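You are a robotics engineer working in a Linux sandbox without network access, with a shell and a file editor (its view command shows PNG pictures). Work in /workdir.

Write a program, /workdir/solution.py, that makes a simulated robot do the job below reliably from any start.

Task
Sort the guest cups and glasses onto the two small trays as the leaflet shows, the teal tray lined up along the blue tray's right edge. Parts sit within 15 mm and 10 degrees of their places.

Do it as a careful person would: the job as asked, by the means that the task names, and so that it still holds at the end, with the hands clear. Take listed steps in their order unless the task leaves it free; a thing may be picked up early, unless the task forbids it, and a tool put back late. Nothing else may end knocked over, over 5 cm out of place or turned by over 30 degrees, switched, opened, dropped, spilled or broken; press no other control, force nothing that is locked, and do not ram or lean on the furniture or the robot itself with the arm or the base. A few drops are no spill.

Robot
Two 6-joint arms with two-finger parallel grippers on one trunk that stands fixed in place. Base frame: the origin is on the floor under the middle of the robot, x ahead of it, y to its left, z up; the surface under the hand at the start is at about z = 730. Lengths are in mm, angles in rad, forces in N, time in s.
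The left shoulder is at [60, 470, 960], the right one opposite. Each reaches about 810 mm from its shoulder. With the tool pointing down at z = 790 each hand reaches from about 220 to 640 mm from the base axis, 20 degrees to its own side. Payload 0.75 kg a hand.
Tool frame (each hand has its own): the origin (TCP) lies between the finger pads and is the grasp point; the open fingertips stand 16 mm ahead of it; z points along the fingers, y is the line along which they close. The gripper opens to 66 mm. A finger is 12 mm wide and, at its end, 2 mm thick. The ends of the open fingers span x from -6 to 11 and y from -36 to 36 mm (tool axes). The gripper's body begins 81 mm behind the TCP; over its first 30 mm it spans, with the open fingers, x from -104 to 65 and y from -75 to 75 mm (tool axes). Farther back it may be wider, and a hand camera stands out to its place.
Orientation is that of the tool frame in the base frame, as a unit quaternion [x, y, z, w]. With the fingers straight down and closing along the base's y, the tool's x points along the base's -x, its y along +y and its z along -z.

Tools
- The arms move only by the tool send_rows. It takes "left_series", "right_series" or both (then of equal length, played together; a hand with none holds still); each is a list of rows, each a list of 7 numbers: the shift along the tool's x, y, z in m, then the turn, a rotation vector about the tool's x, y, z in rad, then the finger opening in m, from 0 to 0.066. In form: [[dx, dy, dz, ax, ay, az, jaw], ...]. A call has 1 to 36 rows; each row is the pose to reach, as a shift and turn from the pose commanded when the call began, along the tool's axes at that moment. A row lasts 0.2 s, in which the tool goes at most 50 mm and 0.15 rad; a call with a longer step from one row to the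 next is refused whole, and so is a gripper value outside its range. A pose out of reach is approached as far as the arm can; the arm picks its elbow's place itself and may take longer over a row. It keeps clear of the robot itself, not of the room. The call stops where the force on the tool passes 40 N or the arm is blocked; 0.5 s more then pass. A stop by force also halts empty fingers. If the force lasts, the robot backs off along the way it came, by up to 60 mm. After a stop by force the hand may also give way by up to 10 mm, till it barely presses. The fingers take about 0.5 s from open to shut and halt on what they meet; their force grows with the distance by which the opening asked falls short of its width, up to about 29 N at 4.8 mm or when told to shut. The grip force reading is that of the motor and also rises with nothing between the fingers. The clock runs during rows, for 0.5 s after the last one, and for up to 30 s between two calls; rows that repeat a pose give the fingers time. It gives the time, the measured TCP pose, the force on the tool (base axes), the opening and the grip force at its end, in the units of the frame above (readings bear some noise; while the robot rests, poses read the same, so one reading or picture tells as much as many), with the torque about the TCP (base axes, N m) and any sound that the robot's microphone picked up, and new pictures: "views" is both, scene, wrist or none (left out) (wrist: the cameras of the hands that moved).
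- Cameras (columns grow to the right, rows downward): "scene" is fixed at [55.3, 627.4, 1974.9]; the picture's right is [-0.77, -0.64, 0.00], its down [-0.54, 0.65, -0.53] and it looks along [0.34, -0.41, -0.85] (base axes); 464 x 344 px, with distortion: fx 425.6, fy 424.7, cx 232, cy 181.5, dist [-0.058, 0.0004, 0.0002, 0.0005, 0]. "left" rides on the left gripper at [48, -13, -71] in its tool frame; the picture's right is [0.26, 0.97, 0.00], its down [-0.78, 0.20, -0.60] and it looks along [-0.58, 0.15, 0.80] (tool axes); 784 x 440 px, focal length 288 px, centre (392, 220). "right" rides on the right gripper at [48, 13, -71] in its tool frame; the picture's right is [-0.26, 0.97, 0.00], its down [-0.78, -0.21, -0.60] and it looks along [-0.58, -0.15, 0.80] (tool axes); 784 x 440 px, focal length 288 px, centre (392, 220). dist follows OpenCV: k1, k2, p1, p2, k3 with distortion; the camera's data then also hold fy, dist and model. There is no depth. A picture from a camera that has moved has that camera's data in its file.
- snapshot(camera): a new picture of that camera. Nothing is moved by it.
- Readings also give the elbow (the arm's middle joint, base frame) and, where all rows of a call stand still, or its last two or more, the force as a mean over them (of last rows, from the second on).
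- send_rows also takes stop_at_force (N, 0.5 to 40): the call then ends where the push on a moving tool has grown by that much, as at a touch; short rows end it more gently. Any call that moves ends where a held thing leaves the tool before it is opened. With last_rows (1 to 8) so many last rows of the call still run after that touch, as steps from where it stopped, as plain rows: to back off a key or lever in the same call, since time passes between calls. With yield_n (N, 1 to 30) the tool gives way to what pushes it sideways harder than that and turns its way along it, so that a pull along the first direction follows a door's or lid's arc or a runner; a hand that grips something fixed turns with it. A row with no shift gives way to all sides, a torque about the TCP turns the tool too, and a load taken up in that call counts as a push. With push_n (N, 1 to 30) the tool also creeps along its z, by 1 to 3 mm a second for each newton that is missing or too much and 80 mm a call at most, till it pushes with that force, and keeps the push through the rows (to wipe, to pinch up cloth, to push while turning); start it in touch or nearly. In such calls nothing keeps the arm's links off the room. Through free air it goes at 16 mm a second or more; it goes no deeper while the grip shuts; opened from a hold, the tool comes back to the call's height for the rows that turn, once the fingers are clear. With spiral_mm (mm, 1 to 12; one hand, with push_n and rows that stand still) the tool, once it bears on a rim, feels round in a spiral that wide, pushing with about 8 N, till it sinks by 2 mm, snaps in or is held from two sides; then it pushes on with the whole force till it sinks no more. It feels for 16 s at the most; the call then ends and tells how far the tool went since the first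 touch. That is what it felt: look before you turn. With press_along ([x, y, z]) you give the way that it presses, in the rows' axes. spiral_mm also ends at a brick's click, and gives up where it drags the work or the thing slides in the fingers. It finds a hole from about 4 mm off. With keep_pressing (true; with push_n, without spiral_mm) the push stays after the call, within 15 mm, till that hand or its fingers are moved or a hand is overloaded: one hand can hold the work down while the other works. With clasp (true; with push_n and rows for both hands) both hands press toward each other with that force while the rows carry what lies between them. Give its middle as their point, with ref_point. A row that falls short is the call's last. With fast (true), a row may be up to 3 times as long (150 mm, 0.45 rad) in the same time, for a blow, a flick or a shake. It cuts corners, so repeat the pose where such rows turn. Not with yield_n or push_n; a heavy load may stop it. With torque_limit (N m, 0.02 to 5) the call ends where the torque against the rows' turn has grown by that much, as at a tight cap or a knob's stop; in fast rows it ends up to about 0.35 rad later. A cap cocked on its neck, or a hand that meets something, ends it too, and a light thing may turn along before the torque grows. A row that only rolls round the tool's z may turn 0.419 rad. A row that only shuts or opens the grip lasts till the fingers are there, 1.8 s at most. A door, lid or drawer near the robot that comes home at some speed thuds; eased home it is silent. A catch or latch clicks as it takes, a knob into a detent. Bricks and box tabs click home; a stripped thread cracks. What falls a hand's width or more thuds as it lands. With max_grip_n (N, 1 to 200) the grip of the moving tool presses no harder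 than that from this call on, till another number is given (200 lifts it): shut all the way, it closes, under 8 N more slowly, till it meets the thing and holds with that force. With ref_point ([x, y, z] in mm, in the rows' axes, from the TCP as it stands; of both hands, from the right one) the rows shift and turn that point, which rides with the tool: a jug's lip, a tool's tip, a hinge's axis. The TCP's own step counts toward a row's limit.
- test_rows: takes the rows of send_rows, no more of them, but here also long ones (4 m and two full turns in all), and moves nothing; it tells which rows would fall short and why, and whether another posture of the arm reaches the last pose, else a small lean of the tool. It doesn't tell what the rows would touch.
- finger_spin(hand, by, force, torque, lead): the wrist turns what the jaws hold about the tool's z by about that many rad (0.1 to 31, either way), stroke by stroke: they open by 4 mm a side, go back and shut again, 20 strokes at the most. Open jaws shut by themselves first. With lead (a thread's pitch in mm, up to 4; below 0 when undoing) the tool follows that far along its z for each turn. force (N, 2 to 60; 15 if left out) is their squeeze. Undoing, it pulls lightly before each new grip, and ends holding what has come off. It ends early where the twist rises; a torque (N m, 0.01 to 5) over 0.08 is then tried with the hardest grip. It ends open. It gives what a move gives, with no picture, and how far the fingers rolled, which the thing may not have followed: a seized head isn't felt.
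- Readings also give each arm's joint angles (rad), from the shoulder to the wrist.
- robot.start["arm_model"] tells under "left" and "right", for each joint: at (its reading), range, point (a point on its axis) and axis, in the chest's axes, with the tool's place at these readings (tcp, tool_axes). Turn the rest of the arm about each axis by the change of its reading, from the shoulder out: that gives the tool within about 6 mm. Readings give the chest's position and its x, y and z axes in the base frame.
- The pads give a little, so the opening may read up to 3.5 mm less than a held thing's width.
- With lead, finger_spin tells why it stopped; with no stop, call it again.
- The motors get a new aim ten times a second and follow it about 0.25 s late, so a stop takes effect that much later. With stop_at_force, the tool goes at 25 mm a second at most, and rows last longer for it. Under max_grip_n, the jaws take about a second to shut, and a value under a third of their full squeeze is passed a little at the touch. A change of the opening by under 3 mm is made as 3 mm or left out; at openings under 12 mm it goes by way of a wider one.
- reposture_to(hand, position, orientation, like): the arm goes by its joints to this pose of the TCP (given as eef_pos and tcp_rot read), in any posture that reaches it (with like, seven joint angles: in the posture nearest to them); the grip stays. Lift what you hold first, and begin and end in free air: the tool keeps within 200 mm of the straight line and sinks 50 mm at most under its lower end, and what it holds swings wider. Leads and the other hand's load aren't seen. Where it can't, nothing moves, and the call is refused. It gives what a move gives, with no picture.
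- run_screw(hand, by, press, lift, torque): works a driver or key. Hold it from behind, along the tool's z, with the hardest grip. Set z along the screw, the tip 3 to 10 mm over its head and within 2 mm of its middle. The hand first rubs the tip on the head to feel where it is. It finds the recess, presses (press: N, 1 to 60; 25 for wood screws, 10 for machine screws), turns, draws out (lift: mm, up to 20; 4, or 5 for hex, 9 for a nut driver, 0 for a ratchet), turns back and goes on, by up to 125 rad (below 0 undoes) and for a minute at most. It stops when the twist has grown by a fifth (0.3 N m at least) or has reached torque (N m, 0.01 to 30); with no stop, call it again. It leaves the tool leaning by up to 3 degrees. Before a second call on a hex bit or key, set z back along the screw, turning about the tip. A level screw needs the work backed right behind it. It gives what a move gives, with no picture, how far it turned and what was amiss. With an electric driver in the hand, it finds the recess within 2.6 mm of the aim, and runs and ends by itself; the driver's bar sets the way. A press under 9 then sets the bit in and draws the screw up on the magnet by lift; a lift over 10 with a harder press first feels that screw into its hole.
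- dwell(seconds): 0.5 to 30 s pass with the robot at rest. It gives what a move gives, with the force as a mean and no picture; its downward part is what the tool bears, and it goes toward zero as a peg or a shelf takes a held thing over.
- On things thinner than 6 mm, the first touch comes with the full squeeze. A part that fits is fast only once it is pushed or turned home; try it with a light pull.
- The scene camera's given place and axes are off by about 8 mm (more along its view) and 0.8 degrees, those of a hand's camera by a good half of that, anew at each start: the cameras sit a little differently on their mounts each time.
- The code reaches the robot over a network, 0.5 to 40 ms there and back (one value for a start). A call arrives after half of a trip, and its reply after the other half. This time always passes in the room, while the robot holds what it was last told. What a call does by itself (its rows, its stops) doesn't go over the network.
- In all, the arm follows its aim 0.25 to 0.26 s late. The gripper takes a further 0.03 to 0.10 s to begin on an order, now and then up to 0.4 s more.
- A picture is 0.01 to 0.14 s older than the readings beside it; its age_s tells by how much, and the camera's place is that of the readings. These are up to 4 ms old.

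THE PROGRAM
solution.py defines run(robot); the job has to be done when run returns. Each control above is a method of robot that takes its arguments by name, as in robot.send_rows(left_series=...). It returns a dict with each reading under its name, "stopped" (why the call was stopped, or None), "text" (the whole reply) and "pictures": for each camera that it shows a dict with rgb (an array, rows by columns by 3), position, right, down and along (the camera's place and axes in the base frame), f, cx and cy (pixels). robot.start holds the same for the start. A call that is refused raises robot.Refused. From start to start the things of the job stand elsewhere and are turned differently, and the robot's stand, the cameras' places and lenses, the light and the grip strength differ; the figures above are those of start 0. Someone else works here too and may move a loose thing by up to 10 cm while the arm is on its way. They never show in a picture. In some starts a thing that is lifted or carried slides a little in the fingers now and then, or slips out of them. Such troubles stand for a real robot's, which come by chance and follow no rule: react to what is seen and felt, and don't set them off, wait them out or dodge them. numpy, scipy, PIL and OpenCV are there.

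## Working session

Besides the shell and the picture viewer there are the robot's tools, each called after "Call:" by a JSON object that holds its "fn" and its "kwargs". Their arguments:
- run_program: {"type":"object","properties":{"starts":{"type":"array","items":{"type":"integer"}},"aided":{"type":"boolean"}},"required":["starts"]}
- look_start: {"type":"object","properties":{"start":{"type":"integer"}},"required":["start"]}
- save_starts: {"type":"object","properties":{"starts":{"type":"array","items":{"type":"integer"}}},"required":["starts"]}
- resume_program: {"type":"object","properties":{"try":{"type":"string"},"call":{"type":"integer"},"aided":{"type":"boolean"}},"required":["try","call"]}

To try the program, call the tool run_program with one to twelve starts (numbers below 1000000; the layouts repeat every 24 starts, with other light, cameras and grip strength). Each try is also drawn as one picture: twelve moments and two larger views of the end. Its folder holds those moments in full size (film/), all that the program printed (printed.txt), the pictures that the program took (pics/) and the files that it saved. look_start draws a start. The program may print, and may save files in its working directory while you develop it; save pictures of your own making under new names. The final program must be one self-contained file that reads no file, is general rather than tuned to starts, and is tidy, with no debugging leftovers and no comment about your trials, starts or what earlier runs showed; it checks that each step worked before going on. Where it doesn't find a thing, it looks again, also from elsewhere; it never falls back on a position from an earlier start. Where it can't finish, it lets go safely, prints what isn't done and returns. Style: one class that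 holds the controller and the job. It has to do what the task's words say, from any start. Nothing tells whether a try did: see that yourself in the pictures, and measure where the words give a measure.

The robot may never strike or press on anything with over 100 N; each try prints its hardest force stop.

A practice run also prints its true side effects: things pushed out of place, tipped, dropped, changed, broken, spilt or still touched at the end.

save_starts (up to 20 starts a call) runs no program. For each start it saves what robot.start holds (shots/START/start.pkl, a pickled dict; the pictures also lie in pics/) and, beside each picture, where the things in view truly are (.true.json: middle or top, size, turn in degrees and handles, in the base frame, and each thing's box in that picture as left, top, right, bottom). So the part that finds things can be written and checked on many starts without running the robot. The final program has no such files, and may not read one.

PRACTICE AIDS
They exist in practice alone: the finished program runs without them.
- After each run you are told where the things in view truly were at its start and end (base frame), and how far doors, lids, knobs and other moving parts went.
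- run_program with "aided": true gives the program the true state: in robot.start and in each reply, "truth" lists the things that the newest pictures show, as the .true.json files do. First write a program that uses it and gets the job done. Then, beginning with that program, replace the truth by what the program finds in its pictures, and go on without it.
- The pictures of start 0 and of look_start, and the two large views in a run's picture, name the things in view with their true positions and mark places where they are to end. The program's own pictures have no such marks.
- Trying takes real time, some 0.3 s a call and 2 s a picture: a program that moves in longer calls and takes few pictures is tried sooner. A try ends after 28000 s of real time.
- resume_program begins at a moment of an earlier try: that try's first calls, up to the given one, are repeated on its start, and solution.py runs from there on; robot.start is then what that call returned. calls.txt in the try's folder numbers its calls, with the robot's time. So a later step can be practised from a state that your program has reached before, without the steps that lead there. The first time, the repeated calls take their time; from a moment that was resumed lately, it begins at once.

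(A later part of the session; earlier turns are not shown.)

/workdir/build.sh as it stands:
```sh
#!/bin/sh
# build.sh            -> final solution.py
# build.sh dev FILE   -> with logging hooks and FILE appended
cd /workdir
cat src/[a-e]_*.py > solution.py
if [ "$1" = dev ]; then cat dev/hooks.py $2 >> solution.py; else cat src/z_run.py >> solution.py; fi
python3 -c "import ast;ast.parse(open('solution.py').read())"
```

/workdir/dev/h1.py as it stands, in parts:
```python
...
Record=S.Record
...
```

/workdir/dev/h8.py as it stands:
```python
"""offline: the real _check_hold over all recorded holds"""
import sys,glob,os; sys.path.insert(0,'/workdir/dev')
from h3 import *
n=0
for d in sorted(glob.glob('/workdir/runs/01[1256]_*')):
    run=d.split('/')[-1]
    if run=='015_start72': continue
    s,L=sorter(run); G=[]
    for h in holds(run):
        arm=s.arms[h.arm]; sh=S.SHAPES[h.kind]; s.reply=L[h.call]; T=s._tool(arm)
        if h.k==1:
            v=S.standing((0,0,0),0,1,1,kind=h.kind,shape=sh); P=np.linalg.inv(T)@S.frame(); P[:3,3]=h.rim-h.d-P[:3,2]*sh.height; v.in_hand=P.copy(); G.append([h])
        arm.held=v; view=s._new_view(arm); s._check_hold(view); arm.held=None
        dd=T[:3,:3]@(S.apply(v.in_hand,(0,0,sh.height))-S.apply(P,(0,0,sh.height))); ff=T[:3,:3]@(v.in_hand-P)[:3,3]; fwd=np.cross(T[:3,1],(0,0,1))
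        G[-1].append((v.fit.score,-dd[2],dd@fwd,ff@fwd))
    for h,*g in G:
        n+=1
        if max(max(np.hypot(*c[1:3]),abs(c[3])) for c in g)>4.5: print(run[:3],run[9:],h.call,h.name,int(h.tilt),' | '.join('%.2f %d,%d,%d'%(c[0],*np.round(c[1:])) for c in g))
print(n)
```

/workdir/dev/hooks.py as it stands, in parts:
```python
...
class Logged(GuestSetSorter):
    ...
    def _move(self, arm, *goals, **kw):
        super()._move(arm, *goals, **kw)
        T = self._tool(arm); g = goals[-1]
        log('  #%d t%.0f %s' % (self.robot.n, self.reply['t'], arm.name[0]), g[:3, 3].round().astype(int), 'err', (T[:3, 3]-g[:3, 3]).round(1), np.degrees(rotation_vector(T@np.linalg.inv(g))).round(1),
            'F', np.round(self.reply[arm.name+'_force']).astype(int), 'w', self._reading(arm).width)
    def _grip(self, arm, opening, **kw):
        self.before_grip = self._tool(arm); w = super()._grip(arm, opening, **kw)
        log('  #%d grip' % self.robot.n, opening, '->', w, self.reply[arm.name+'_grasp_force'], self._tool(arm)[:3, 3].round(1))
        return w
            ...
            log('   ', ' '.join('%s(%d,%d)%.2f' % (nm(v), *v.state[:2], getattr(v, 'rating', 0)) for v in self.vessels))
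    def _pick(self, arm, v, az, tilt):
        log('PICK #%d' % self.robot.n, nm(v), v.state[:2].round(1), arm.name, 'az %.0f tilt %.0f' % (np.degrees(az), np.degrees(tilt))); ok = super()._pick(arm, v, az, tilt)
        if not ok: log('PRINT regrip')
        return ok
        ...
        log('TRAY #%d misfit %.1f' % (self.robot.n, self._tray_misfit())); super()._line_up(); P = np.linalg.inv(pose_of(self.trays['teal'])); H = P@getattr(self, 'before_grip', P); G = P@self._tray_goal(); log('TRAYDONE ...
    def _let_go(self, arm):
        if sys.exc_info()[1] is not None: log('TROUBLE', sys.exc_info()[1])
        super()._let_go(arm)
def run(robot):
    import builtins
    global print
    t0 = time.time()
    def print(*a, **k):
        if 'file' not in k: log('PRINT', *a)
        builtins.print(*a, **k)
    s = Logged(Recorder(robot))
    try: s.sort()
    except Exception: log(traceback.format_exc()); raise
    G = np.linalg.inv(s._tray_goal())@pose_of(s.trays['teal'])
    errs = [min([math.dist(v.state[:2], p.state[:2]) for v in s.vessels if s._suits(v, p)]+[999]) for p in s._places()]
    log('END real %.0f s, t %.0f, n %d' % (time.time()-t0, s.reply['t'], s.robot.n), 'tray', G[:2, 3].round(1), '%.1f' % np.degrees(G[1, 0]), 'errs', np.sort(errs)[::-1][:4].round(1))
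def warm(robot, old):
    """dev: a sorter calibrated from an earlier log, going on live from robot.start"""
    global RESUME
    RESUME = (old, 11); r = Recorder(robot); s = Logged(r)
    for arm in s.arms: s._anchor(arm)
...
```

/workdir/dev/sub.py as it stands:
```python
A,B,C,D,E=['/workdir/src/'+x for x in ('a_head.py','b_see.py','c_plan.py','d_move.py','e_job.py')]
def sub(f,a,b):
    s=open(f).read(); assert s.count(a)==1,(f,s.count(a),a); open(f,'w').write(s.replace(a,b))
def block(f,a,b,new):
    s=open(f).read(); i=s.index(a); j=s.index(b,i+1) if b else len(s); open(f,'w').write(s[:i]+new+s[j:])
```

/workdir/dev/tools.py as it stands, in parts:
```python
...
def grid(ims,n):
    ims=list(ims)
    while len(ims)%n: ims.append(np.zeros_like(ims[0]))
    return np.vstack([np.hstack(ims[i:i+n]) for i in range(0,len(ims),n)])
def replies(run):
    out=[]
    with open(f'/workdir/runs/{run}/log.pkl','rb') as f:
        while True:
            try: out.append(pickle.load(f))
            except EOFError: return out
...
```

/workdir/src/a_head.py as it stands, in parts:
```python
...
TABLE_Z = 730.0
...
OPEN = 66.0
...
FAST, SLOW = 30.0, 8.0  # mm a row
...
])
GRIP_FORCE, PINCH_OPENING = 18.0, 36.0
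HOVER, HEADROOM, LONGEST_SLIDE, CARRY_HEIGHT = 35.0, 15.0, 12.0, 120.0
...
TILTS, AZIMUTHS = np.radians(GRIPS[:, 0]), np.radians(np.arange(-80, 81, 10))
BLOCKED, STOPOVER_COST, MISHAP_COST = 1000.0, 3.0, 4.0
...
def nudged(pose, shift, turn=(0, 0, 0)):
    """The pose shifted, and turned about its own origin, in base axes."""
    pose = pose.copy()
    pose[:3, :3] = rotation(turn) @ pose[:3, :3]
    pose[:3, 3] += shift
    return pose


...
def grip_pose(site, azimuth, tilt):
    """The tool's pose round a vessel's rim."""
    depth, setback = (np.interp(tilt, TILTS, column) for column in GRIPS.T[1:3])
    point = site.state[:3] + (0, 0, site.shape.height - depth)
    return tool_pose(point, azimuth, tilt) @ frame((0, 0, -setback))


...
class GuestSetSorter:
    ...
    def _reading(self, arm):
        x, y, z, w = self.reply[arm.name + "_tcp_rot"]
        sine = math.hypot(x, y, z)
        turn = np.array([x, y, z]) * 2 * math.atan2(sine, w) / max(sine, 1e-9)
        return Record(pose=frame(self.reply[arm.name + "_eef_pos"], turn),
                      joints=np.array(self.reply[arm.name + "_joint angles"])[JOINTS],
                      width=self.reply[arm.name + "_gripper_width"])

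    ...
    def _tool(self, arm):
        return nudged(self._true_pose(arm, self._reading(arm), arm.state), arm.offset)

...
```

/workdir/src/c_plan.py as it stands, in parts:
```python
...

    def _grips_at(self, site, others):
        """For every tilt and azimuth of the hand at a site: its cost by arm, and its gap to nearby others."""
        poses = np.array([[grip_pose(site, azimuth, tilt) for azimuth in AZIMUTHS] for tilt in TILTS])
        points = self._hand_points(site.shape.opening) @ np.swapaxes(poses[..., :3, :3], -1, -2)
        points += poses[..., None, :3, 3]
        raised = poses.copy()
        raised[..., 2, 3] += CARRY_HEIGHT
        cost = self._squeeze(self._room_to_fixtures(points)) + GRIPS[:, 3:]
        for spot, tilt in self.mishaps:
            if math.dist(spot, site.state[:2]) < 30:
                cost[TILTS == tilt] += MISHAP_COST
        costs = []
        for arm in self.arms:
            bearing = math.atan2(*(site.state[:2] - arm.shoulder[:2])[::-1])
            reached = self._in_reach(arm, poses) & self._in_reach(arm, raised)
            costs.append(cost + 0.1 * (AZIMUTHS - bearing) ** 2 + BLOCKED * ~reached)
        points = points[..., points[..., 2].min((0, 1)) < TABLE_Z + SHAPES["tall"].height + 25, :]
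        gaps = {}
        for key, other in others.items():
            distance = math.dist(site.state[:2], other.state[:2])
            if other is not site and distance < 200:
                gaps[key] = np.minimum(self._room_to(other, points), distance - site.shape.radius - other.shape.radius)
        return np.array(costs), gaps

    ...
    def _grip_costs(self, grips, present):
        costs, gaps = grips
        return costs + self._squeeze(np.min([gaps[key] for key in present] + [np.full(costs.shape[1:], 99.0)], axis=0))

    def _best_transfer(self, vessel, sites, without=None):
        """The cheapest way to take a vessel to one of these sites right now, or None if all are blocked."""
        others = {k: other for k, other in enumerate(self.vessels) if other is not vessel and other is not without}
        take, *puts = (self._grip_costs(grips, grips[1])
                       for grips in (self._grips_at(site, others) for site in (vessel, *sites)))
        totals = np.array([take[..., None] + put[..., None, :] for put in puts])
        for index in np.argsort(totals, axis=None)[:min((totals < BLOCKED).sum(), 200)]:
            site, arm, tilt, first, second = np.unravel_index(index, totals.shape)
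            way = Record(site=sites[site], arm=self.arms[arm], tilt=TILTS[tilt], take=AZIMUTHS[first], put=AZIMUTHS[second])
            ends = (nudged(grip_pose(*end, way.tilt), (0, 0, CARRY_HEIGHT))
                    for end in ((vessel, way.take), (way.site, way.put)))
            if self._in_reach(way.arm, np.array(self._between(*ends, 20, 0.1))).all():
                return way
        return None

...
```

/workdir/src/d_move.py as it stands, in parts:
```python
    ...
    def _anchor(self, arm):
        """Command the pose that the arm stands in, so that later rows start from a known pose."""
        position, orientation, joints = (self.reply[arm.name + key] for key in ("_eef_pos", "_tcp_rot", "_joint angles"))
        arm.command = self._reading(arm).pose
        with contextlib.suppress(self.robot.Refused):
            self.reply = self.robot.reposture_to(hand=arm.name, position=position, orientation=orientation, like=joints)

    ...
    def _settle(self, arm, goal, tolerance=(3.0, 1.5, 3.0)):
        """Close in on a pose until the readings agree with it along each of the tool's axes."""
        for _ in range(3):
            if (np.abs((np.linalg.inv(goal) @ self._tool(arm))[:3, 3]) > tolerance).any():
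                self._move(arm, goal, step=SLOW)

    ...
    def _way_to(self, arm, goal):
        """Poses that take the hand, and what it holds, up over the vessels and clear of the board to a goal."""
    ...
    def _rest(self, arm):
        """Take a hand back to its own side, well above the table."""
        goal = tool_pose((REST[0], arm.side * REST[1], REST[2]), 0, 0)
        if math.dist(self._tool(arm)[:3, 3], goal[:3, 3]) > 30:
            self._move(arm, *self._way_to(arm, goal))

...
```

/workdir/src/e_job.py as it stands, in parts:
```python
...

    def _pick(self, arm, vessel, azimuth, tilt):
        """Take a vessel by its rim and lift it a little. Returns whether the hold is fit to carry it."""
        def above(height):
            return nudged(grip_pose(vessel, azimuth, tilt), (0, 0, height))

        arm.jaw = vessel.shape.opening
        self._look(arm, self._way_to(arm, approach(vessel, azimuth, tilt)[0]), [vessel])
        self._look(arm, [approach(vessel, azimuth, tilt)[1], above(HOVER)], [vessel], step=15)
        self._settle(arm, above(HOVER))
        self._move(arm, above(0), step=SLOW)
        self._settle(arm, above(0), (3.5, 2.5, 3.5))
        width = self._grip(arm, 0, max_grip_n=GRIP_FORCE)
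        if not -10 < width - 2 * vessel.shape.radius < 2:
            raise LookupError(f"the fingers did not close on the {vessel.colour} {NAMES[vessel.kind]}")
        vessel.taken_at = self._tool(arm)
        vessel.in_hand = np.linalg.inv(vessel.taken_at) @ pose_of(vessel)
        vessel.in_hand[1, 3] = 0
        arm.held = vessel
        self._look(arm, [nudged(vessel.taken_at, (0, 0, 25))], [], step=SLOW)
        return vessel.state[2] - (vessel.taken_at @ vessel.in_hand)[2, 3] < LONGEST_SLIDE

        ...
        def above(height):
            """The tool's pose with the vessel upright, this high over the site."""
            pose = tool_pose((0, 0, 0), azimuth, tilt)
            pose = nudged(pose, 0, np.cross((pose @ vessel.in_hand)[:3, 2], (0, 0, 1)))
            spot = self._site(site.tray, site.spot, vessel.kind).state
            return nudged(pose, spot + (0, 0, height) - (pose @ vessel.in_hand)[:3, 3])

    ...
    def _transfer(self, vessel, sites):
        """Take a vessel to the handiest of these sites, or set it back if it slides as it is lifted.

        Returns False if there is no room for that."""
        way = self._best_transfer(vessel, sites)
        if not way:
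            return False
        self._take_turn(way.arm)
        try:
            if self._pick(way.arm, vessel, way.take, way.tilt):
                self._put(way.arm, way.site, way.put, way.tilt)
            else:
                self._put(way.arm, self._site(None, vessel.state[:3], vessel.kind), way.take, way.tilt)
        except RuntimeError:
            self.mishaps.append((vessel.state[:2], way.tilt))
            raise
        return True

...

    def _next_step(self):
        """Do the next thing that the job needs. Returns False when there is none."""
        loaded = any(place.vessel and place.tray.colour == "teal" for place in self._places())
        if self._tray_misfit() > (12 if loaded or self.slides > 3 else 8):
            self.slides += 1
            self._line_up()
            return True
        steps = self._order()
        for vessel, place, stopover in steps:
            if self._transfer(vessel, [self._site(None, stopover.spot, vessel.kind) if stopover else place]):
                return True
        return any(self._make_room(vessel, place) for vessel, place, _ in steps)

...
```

View /workdir/v/a.png

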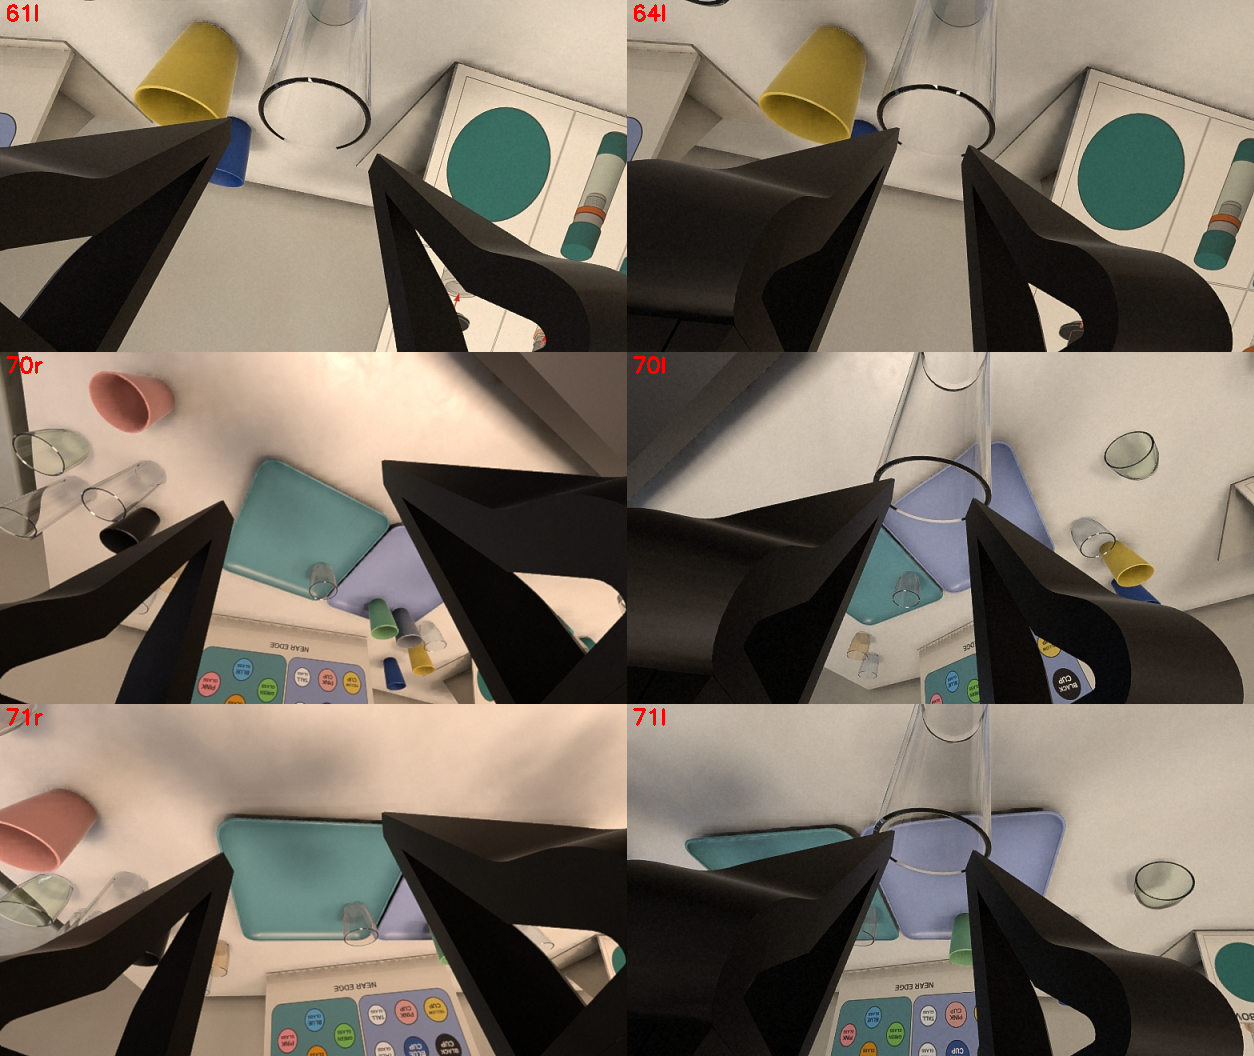

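```bash
cd /workdir && export OMP_NUM_THREADS=1; cat dev/h3.py | head -60; sed -i 's/G\[-1\].append((v.fit.score,/G[-1].append((0,/; s/01\[1256\]_/01[12567]_/' dev/h8.py; time python3 dev/h8.py
```

```text
import sys; sys.path.insert(0,'/workdir/dev')
from h1 import *
def holds(run):
    for l in open(f'/workdir/runs/{run}/out.txt'):
        m=re.match(r'PICK #\d+ (\w+) \[.*\] (\w+) az (\S+) tilt (\S+)',l)
        if m: name,arm,tilt=m[1],int(m[2]=='right'),float(m[4]); k=0
        m=re.match(r'\s+#(\d+)',l)
        if m: last=int(m[1])
        if l.strip().startswith('hold'):
            n=[float(x) for x in re.findall(r'-?\d+\.?\d*',l)]; k+=1
            yield Record(name=name,arm=arm,tilt=tilt,call=last,k=k,rim=np.array(n[2:5]),d=np.array(n[5:8]),kind={'C':'cup','T':'tall','D':'dimpled'}[name[-1]])
if __name__=='__main__':
  ims=[]
  for run,want in (('015_start98',lambda h:h.kind=='tall' and h.k==1),('015_start108',lambda h:h.k==2 and h.d[2]>4 or h.k==1 and h.name=='greeD'),('012_start45',lambda h:h.d[2]>4)):
    s,L=sorter(run)
    for h in filter(want,holds(run)):
        arm=s.arms[h.arm]; sh=S.SHAPES[h.kind]; s.reply=L[h.call]; T=s._tool(arm); view=s._new_view(arm)
        P=S.frame(S.apply(T,h.rim)); x0=310 if h.arm else 270
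        im=cv2.resize(view.rgb[110:300,x0:x0+200,::-1].astype(np.uint8),None,fx=2,fy=2,interpolation=cv2.INTER_CUBIC)
        for p in s._project(view,S.apply(P,S.ring(sh.radius-1,0,40)))[0]: cv2.circle(im,tuple(((p-[x0,110]+.5)*2).astype(int)),2,(0,0,255),-1)
        cv2.putText(im,'%d t%d w%.1f %s'%(h.call,h.tilt,view.reading.width,h.rim),(5,20),0,.5,(0,0,255),2); ims.append(im)
  cv2.imwrite('v/a.png',grid(ims,4))
011 26 32 blueC 50 0.00 -1,0,0 | 0.00 -5,0,0 | 0.00 -5,0,0
011 26 143 greeD 12 0.00 -1,0,0 | 0.00 11,0,0 | 0.00 10,0,0
011 30 31 pinkD 39 0.00 -1,0,0 | 0.00 6,0,0 | 0.00 4,0,0
012 45 180 pinkD 0 0.00 9,0,0 | 0.00 9,0,0 | 0.00 9,0,0
012 53 122 pinkC 50 0.00 5,0,0 | 0.00 5,0,0 | 0.00 7,0,0
012 53 187 oranD 45 0.00 5,0,0 | 0.00 5,0,0 | 0.00 6,0,0
012 58 204 blueD 50 0.00 6,0,0 | 0.00 6,-1,-1 | 0.00 6,-1,-1
015 108 175 greeD 22 0.00 0,0,0 | 0.00 8,0,0 | 0.00 8,0,0
015 119 214 yellC 31 0.00 -1,0,0 | 0.00 -1,0,0 | 0.00 -6,0,0
015 88 43 blueC 45 0.00 0,0,0 | 0.00 -4,0,0 | 0.00 -5,0,0
015 91 127 greeD 31 0.00 0,0,0 | 0.00 5,0,0 | 0.00 5,0,0
015 98 233 cleaT 31 0.00 17,0,0 | 0.00 16,0,0 | 0.00 15,0,0
016 135 216 greeD 39 0.00 -2,0,0 | 0.00 -3,0,0 | 0.00 -5,0,0
016 72 181 blueD 50 0.00 6,0,0 | 0.00 6,0,0 | 0.00 6,0,0
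016 98 201 greeD 12 0.00 8,0,0 | 0.00 8,0,0 | 0.00 8,0,0
017 141 42 greeC 22 0.00 -1,0,0 | 0.00 -4,0,0 | 0.00 -5,0,0
017 141 191 pinkD 0 0.00 0,0,0 | 0.00 21,0,0 | 0.00 21,0,0
017 145 55 greyC 22 0.00 -1,0,0 | 0.00 -5,0,0 | 0.00 -6,0,0
017 145 80 blacC 31 0.00 -1,0,0 | 0.00 -4,0,0 | 0.00 -5,0,0
017 146 94 yellC 0 0.00 12,0,0 | 0.00 9,0,0 | 0.00 7,0,0
017 148 116 oranD 45 0.00 0,0,0 | 0.00 0,0,0 | 0.00 7,0,0
017 149 183 oranD 45 0.00 6,0,0 | 0.00 6,0,0 | 0.00 6,0,0
017 151 165 blueD 39 0.00 0,0,0 | 0.00 -5,0,0 | 0.00 -5,0,0
017 152 105 blacC 0 0.00 -2,0,0 | 0.00 -7,0,0 | 0.00 -7,0,0
017 152 144 greeD 22 0.00 0,0,0 | 0.00 7,0,0 | 0.00 7,0,0
941
real	2m4.269s
user	1m58.317s
sys	0m5.288s
```

```bash
cd /workdir && export OMP_NUM_THREADS=1; grep -n "^SURVEY" runs/017_start141/out.txt | cut -c1-60; python3 - <<'P'
import sys; sys.path.insert(0,'dev')
from tools import *
L=replies('017_start141')
ims=[]
for i in (282,283,284,291,292,293):
    p=L[i]['pictures']['left']; im=np.ascontiguousarray(p['rgb'][...,::-1]); cv2.putText(im,str(i),(5,20),0,.7,(0,0,255),2); ims.append(im[:330])
cv2.imwrite('v/a.png',grid(ims,2))
P
```

```text
1:SURVEY #11 16 10s [[508.6, 140.4, 1.3], [480.1, -149.4, -5
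102:SURVEY #87 14 29s [[509.0, 140.3, 1.2], [514.1, -99.3, 1
113:SURVEY #111 13 37s [[508.4, 140.6, 1.2], [513.7, -99.0, 
298:SURVEY #226 13 31s [[508.4, 141.0, 1.2], [513.8, -98.9, 
399:SURVEY #295 13 34s [[509.0, 141.3, 1.3], [514.5, -98.7, 
```

View /workdir/v/a.png

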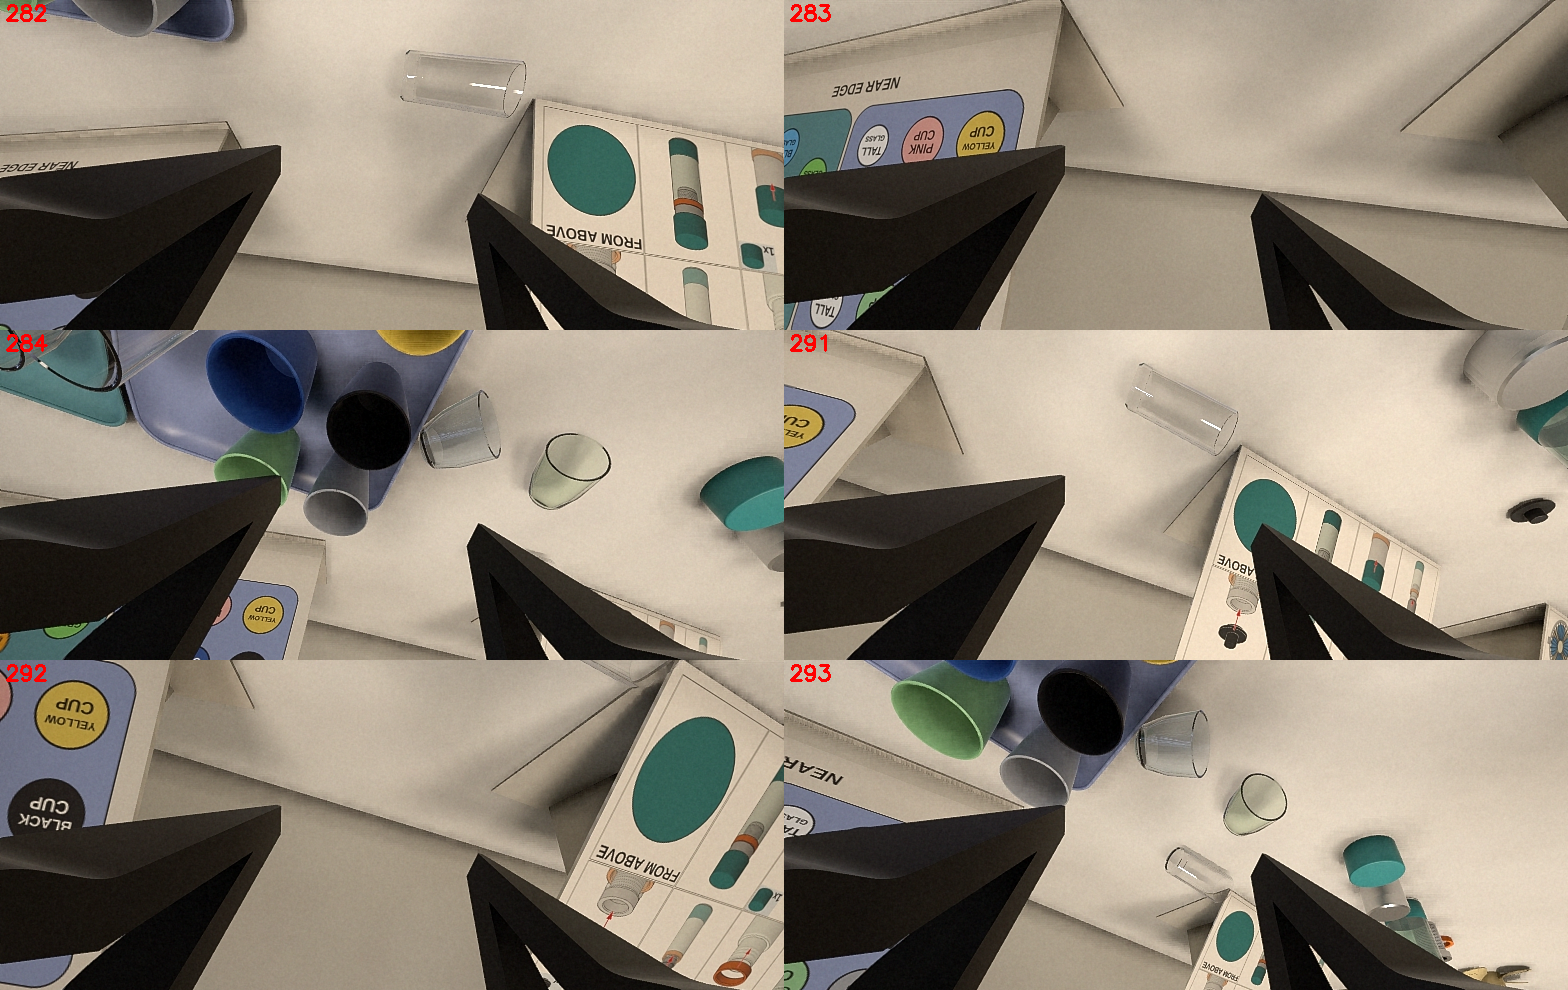

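```bash
cd /workdir && export OMP_NUM_THREADS=1; cp -r src dev/src_ctx5a; python3 - <<'P'
import sys; sys.path.insert(0,'dev')
from sub import *
block(E,"    def _let_go(self, arm):","    def _next_step",'''    def _let_go(self, arm):
        """Put back what the fingers still hold, and take the hand clear.

        The fingers part only a little until they are up, since their tips may be inside a rim."""
        vessel = arm.held
        with contextlib.suppress(RuntimeError):
            if vessel and self._grip(arm, 0) > vessel.shape.foot:
                home = nudged(vessel.taken_at, vessel.state[:3] - (vessel.taken_at @ vessel.in_hand)[:3, 3])
                self._move(arm, *self._way_to(arm, nudged(home, (0, 0, 10))), step=15)
                self._move(arm, home, step=4, free=False)
        arm.held = None
        with contextlib.suppress(RuntimeError):
            if arm.jaw == 0:
                self._grip(arm, np.clip(self._reading(arm).width + 15, 15, OPEN))
            if self._tool(arm)[2, 3] < TABLE_Z + 140:
                self._move(arm, nudged(self._tool(arm), (0, 0, TABLE_Z + 150 - self._tool(arm)[2, 3])), step=12)
                self._anchor(arm)
            self._rest(arm)

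''')
sub(A,'''GRIP_FORCE, PINCH_OPENING''','''DEEPER, SHALLOW_COST = (0.0, 6.0, 12.0), 0.06  # how much lower a vessel is held where there is room
GRIP_FORCE, PINCH_OPENING''')
sub(C,'''    def _grips_at(self, site, others):
        """For every tilt and azimuth of the hand at a site: its cost by arm, and its gap to nearby others."""
        poses = np.array([[grip_pose(site, azimuth, tilt) for azimuth in AZIMUTHS] for tilt in TILTS])
''','''    def _grips_at(self, site, others, deeper=0.0):
        """For every tilt and azimuth of the hand at a site: its cost by arm, and its gap to nearby others."""
        poses = np.array([[grip_pose(site, azimuth, tilt) for azimuth in AZIMUTHS] for tilt in TILTS])
        poses[..., 2, 3] -= deeper
''')
block(C,"        take, *puts = (self._grip_costs(grips, grips[1])","            ends = (nudged(grip_pose",'''        totals = []
        for deeper in DEEPER:
            take, *puts = (self._grip_costs(grips, grips[1])
                           for grips in (self._grips_at(site, others, deeper) for site in (vessel, *sites)))
            totals.append([take[..., None] + put[..., None, :] + SHALLOW_COST * (DEEPER[-1] - deeper)
                           for put in puts])
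        totals = np.array(totals)
        for index in np.argsort(totals, axis=None)[:min((totals < BLOCKED).sum(), 400)]:
            depth, site, arm, tilt, first, second = np.unravel_index(index, totals.shape)
            way = Record(site=sites[site], arm=self.arms[arm], deeper=DEEPER[depth], tilt=TILTS[tilt],
                         take=AZIMUTHS[first], put=AZIMUTHS[second])
''')
sub(E,"def _pick(self, arm, vessel, azimuth, tilt):","def _pick(self, arm, vessel, azimuth, tilt, deeper):")
sub(E,'''        self._move(arm, above(0), step=SLOW)
        self._settle(arm, above(0), (3.5, 2.5, 3.5))''','''        self._move(arm, above(-deeper), step=SLOW)
        self._settle(arm, above(-deeper), (3.5, 2.5, 3.5))''')
sub(E,"if not -10 < width - 2 * vessel.shape.radius < 2:","if not -14 < width - 2 * vessel.shape.radius < 2:")
sub(E,"vessel, way.take, way.tilt):","vessel, way.take, way.tilt, way.deeper):")
sub('dev/hooks.py',"def _pick(self, arm, v, az, tilt):","def _pick(self, arm, v, az, tilt, deeper):")
sub('dev/hooks.py',"'az %.0f tilt %.0f' % (np.degrees(az), np.degrees(tilt))); ok = super()._pick(arm, v, az, tilt)","'az %.0f tilt %.0f deeper %.0f' % (np.degrees(az), np.degrees(tilt), deeper)); ok = super()._pick(arm, v, az, tilt, deeper)")
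P
./build.sh dev; cat dev/p2.py | head -50; cat dev/base.py; cat dev/h1.py | head -30
```

```text
from p1 import *
s=setup(25)
v=[v for v in s.vessels if v.colour=='orange'][0]; print(v.state[:3], [ (o.colour,o.kind,o.state[:2].round()) for o in s.vessels if math.dist(o.state[:2],v.state[:2])<150], s.board.state)
c,g=s._grips_at(v,{})
np.set_printoptions(linewidth=200,suppress=True,precision=1)
print(np.minimum(c[1],99).round().astype(int))
import math, pickle, os, sys, time
import numpy as np
from scipy.spatial.transform import Rotation as Rot

def tool_rot(az, tilt, roll=0.0):
    z = np.array([math.sin(tilt)*math.cos(az), math.sin(tilt)*math.sin(az), -math.cos(tilt)])
    y = np.array([-math.sin(az), math.cos(az), 0.0])
    R = np.column_stack([np.cross(y, z), y, z])
    return R @ Rot.from_rotvec([0, 0, roll]).as_matrix()

SH = {'left': np.array([60., 470.]), 'right': np.array([60., -470.])}
def radial(h, p):
    d = np.asarray(p[:2]) - SH[h]
    return math.atan2(d[1], d[0])

class Dev:
    def __init__(s, robot):
        s.r = robot; s.last = robot.start; s.log = []
        s.cmd = {h: s.read(h) for h in SH}
        s.jaw = {h: 0.066 for h in SH}
        s.keep(robot.start, 'start')
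    def read(s, h):
        return np.array(s.last[h+'_eef_pos'], float), Rot.from_quat(s.last[h+'_tcp_rot']).as_matrix()
    def keep(s, rep, tag):
        d = dict(rep); d['tag'] = tag; d['cmd'] = {h: (s.cmd[h][0].copy(), s.cmd[h][1].copy()) for h in SH}
        s.log.append(d)
    def go(s, goals, tag='', views='none', step=35., hold=2, jaw=None, **kw):
        n = 1
        for h, (p, R) in goals.items():
            p0, R0 = s.cmd[h]
            n = max(n, math.ceil(np.linalg.norm(np.asarray(p)-p0)/step), math.ceil(Rot.from_matrix(R0.T@R).magnitude()/0.12))
        args = {}
        for h, (p, R) in goals.items():
            p0, R0 = s.cmd[h]
            if jaw is not None: s.jaw[h] = jaw
            d = R0.T@(np.asarray(p)-p0)/1000; w = Rot.from_matrix(R0.T@R).as_rotvec()
            args[h+'_series'] = [[*map(float, d*min(1, k/n)), *map(float, w*min(1, k/n)), s.jaw[h]] for k in range(1, n+1+hold)]
            s.cmd[h] = (np.asarray(p, float), R)
        if views != 'none': args['views'] = views
        rep = s.r.send_rows(**args, **kw); s.last = rep
        s.keep(rep, tag)
        for h in goals:
            p, R = s.read(h)
            print(tag, h, 't', rep['t'], 'cmd', s.cmd[h][0].round(1), 'dp', (p-s.cmd[h][0]).round(1), 'dr', np.degrees(Rot.from_matrix(R@s.cmd[h][1].T).as_rotvec()).round(1), 'F', rep[h+'_force'], 'w', rep[h+'_gripper_width'], rep['stopped'])
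        return rep
    def save(s, name='log.pkl'):
        pickle.dump(s.log, open(name, 'wb'))
"""replay in-hand fits of a recorded run"""
import sys,re; sys.path.insert(0,'/workdir/dev'); sys.path.insert(0,'/workdir')
from tools import *
import solution as S, types
Record=S.Record
np.set_printoptions(suppress=True,linewidth=200)
class Replay:
    class Refused(Exception): pass
    def __init__(s,L): s.L=L; s.start=L[0]
def sorter(run):
    L=replies(run); s=S.GuestSetSorter(Replay(L))
    for arm in s.arms:
        vs=[]
        for r in L[3:12]:
            if arm.name in (r.get('pictures') or {}): s.reply=r; vs.append(s._new_view(arm))
        s._calibrate_camera(arm,vs)
    return s,L
if __name__=='__main__':
  for run in sys.argv[1:]:
    s,L=sorter(run); last=None; R=[]
    for l in open(f'/workdir/runs/{run}/out.txt'):
        m=re.match(r'PICK #\d+ (\w+) \[.*\] (\w+) az (\S+) tilt (\S+)',l)
        if m: name,arm,tilt=m[1],s.arms[m[2]=='right'],float(m[4]); first=True; kind={'C':'cup','T':'tall','D':'dimpled'}[name[-1]]
        m=re.match(r'\s+#(\d+)',l)
        if m: last=int(m[1])
        if l.strip().startswith('hold'):
            n=[float(x) for x in re.findall(r'-?\d+\.?\d*',l)]
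            s.reply=L[last]; T=s._tool(arm); sh=S.SHAPES[kind]
            if first:
                v=S.standing((0,0,0),0,1,1,kind=kind,shape=sh); P=np.linalg.inv(T)@S.frame(); 
```

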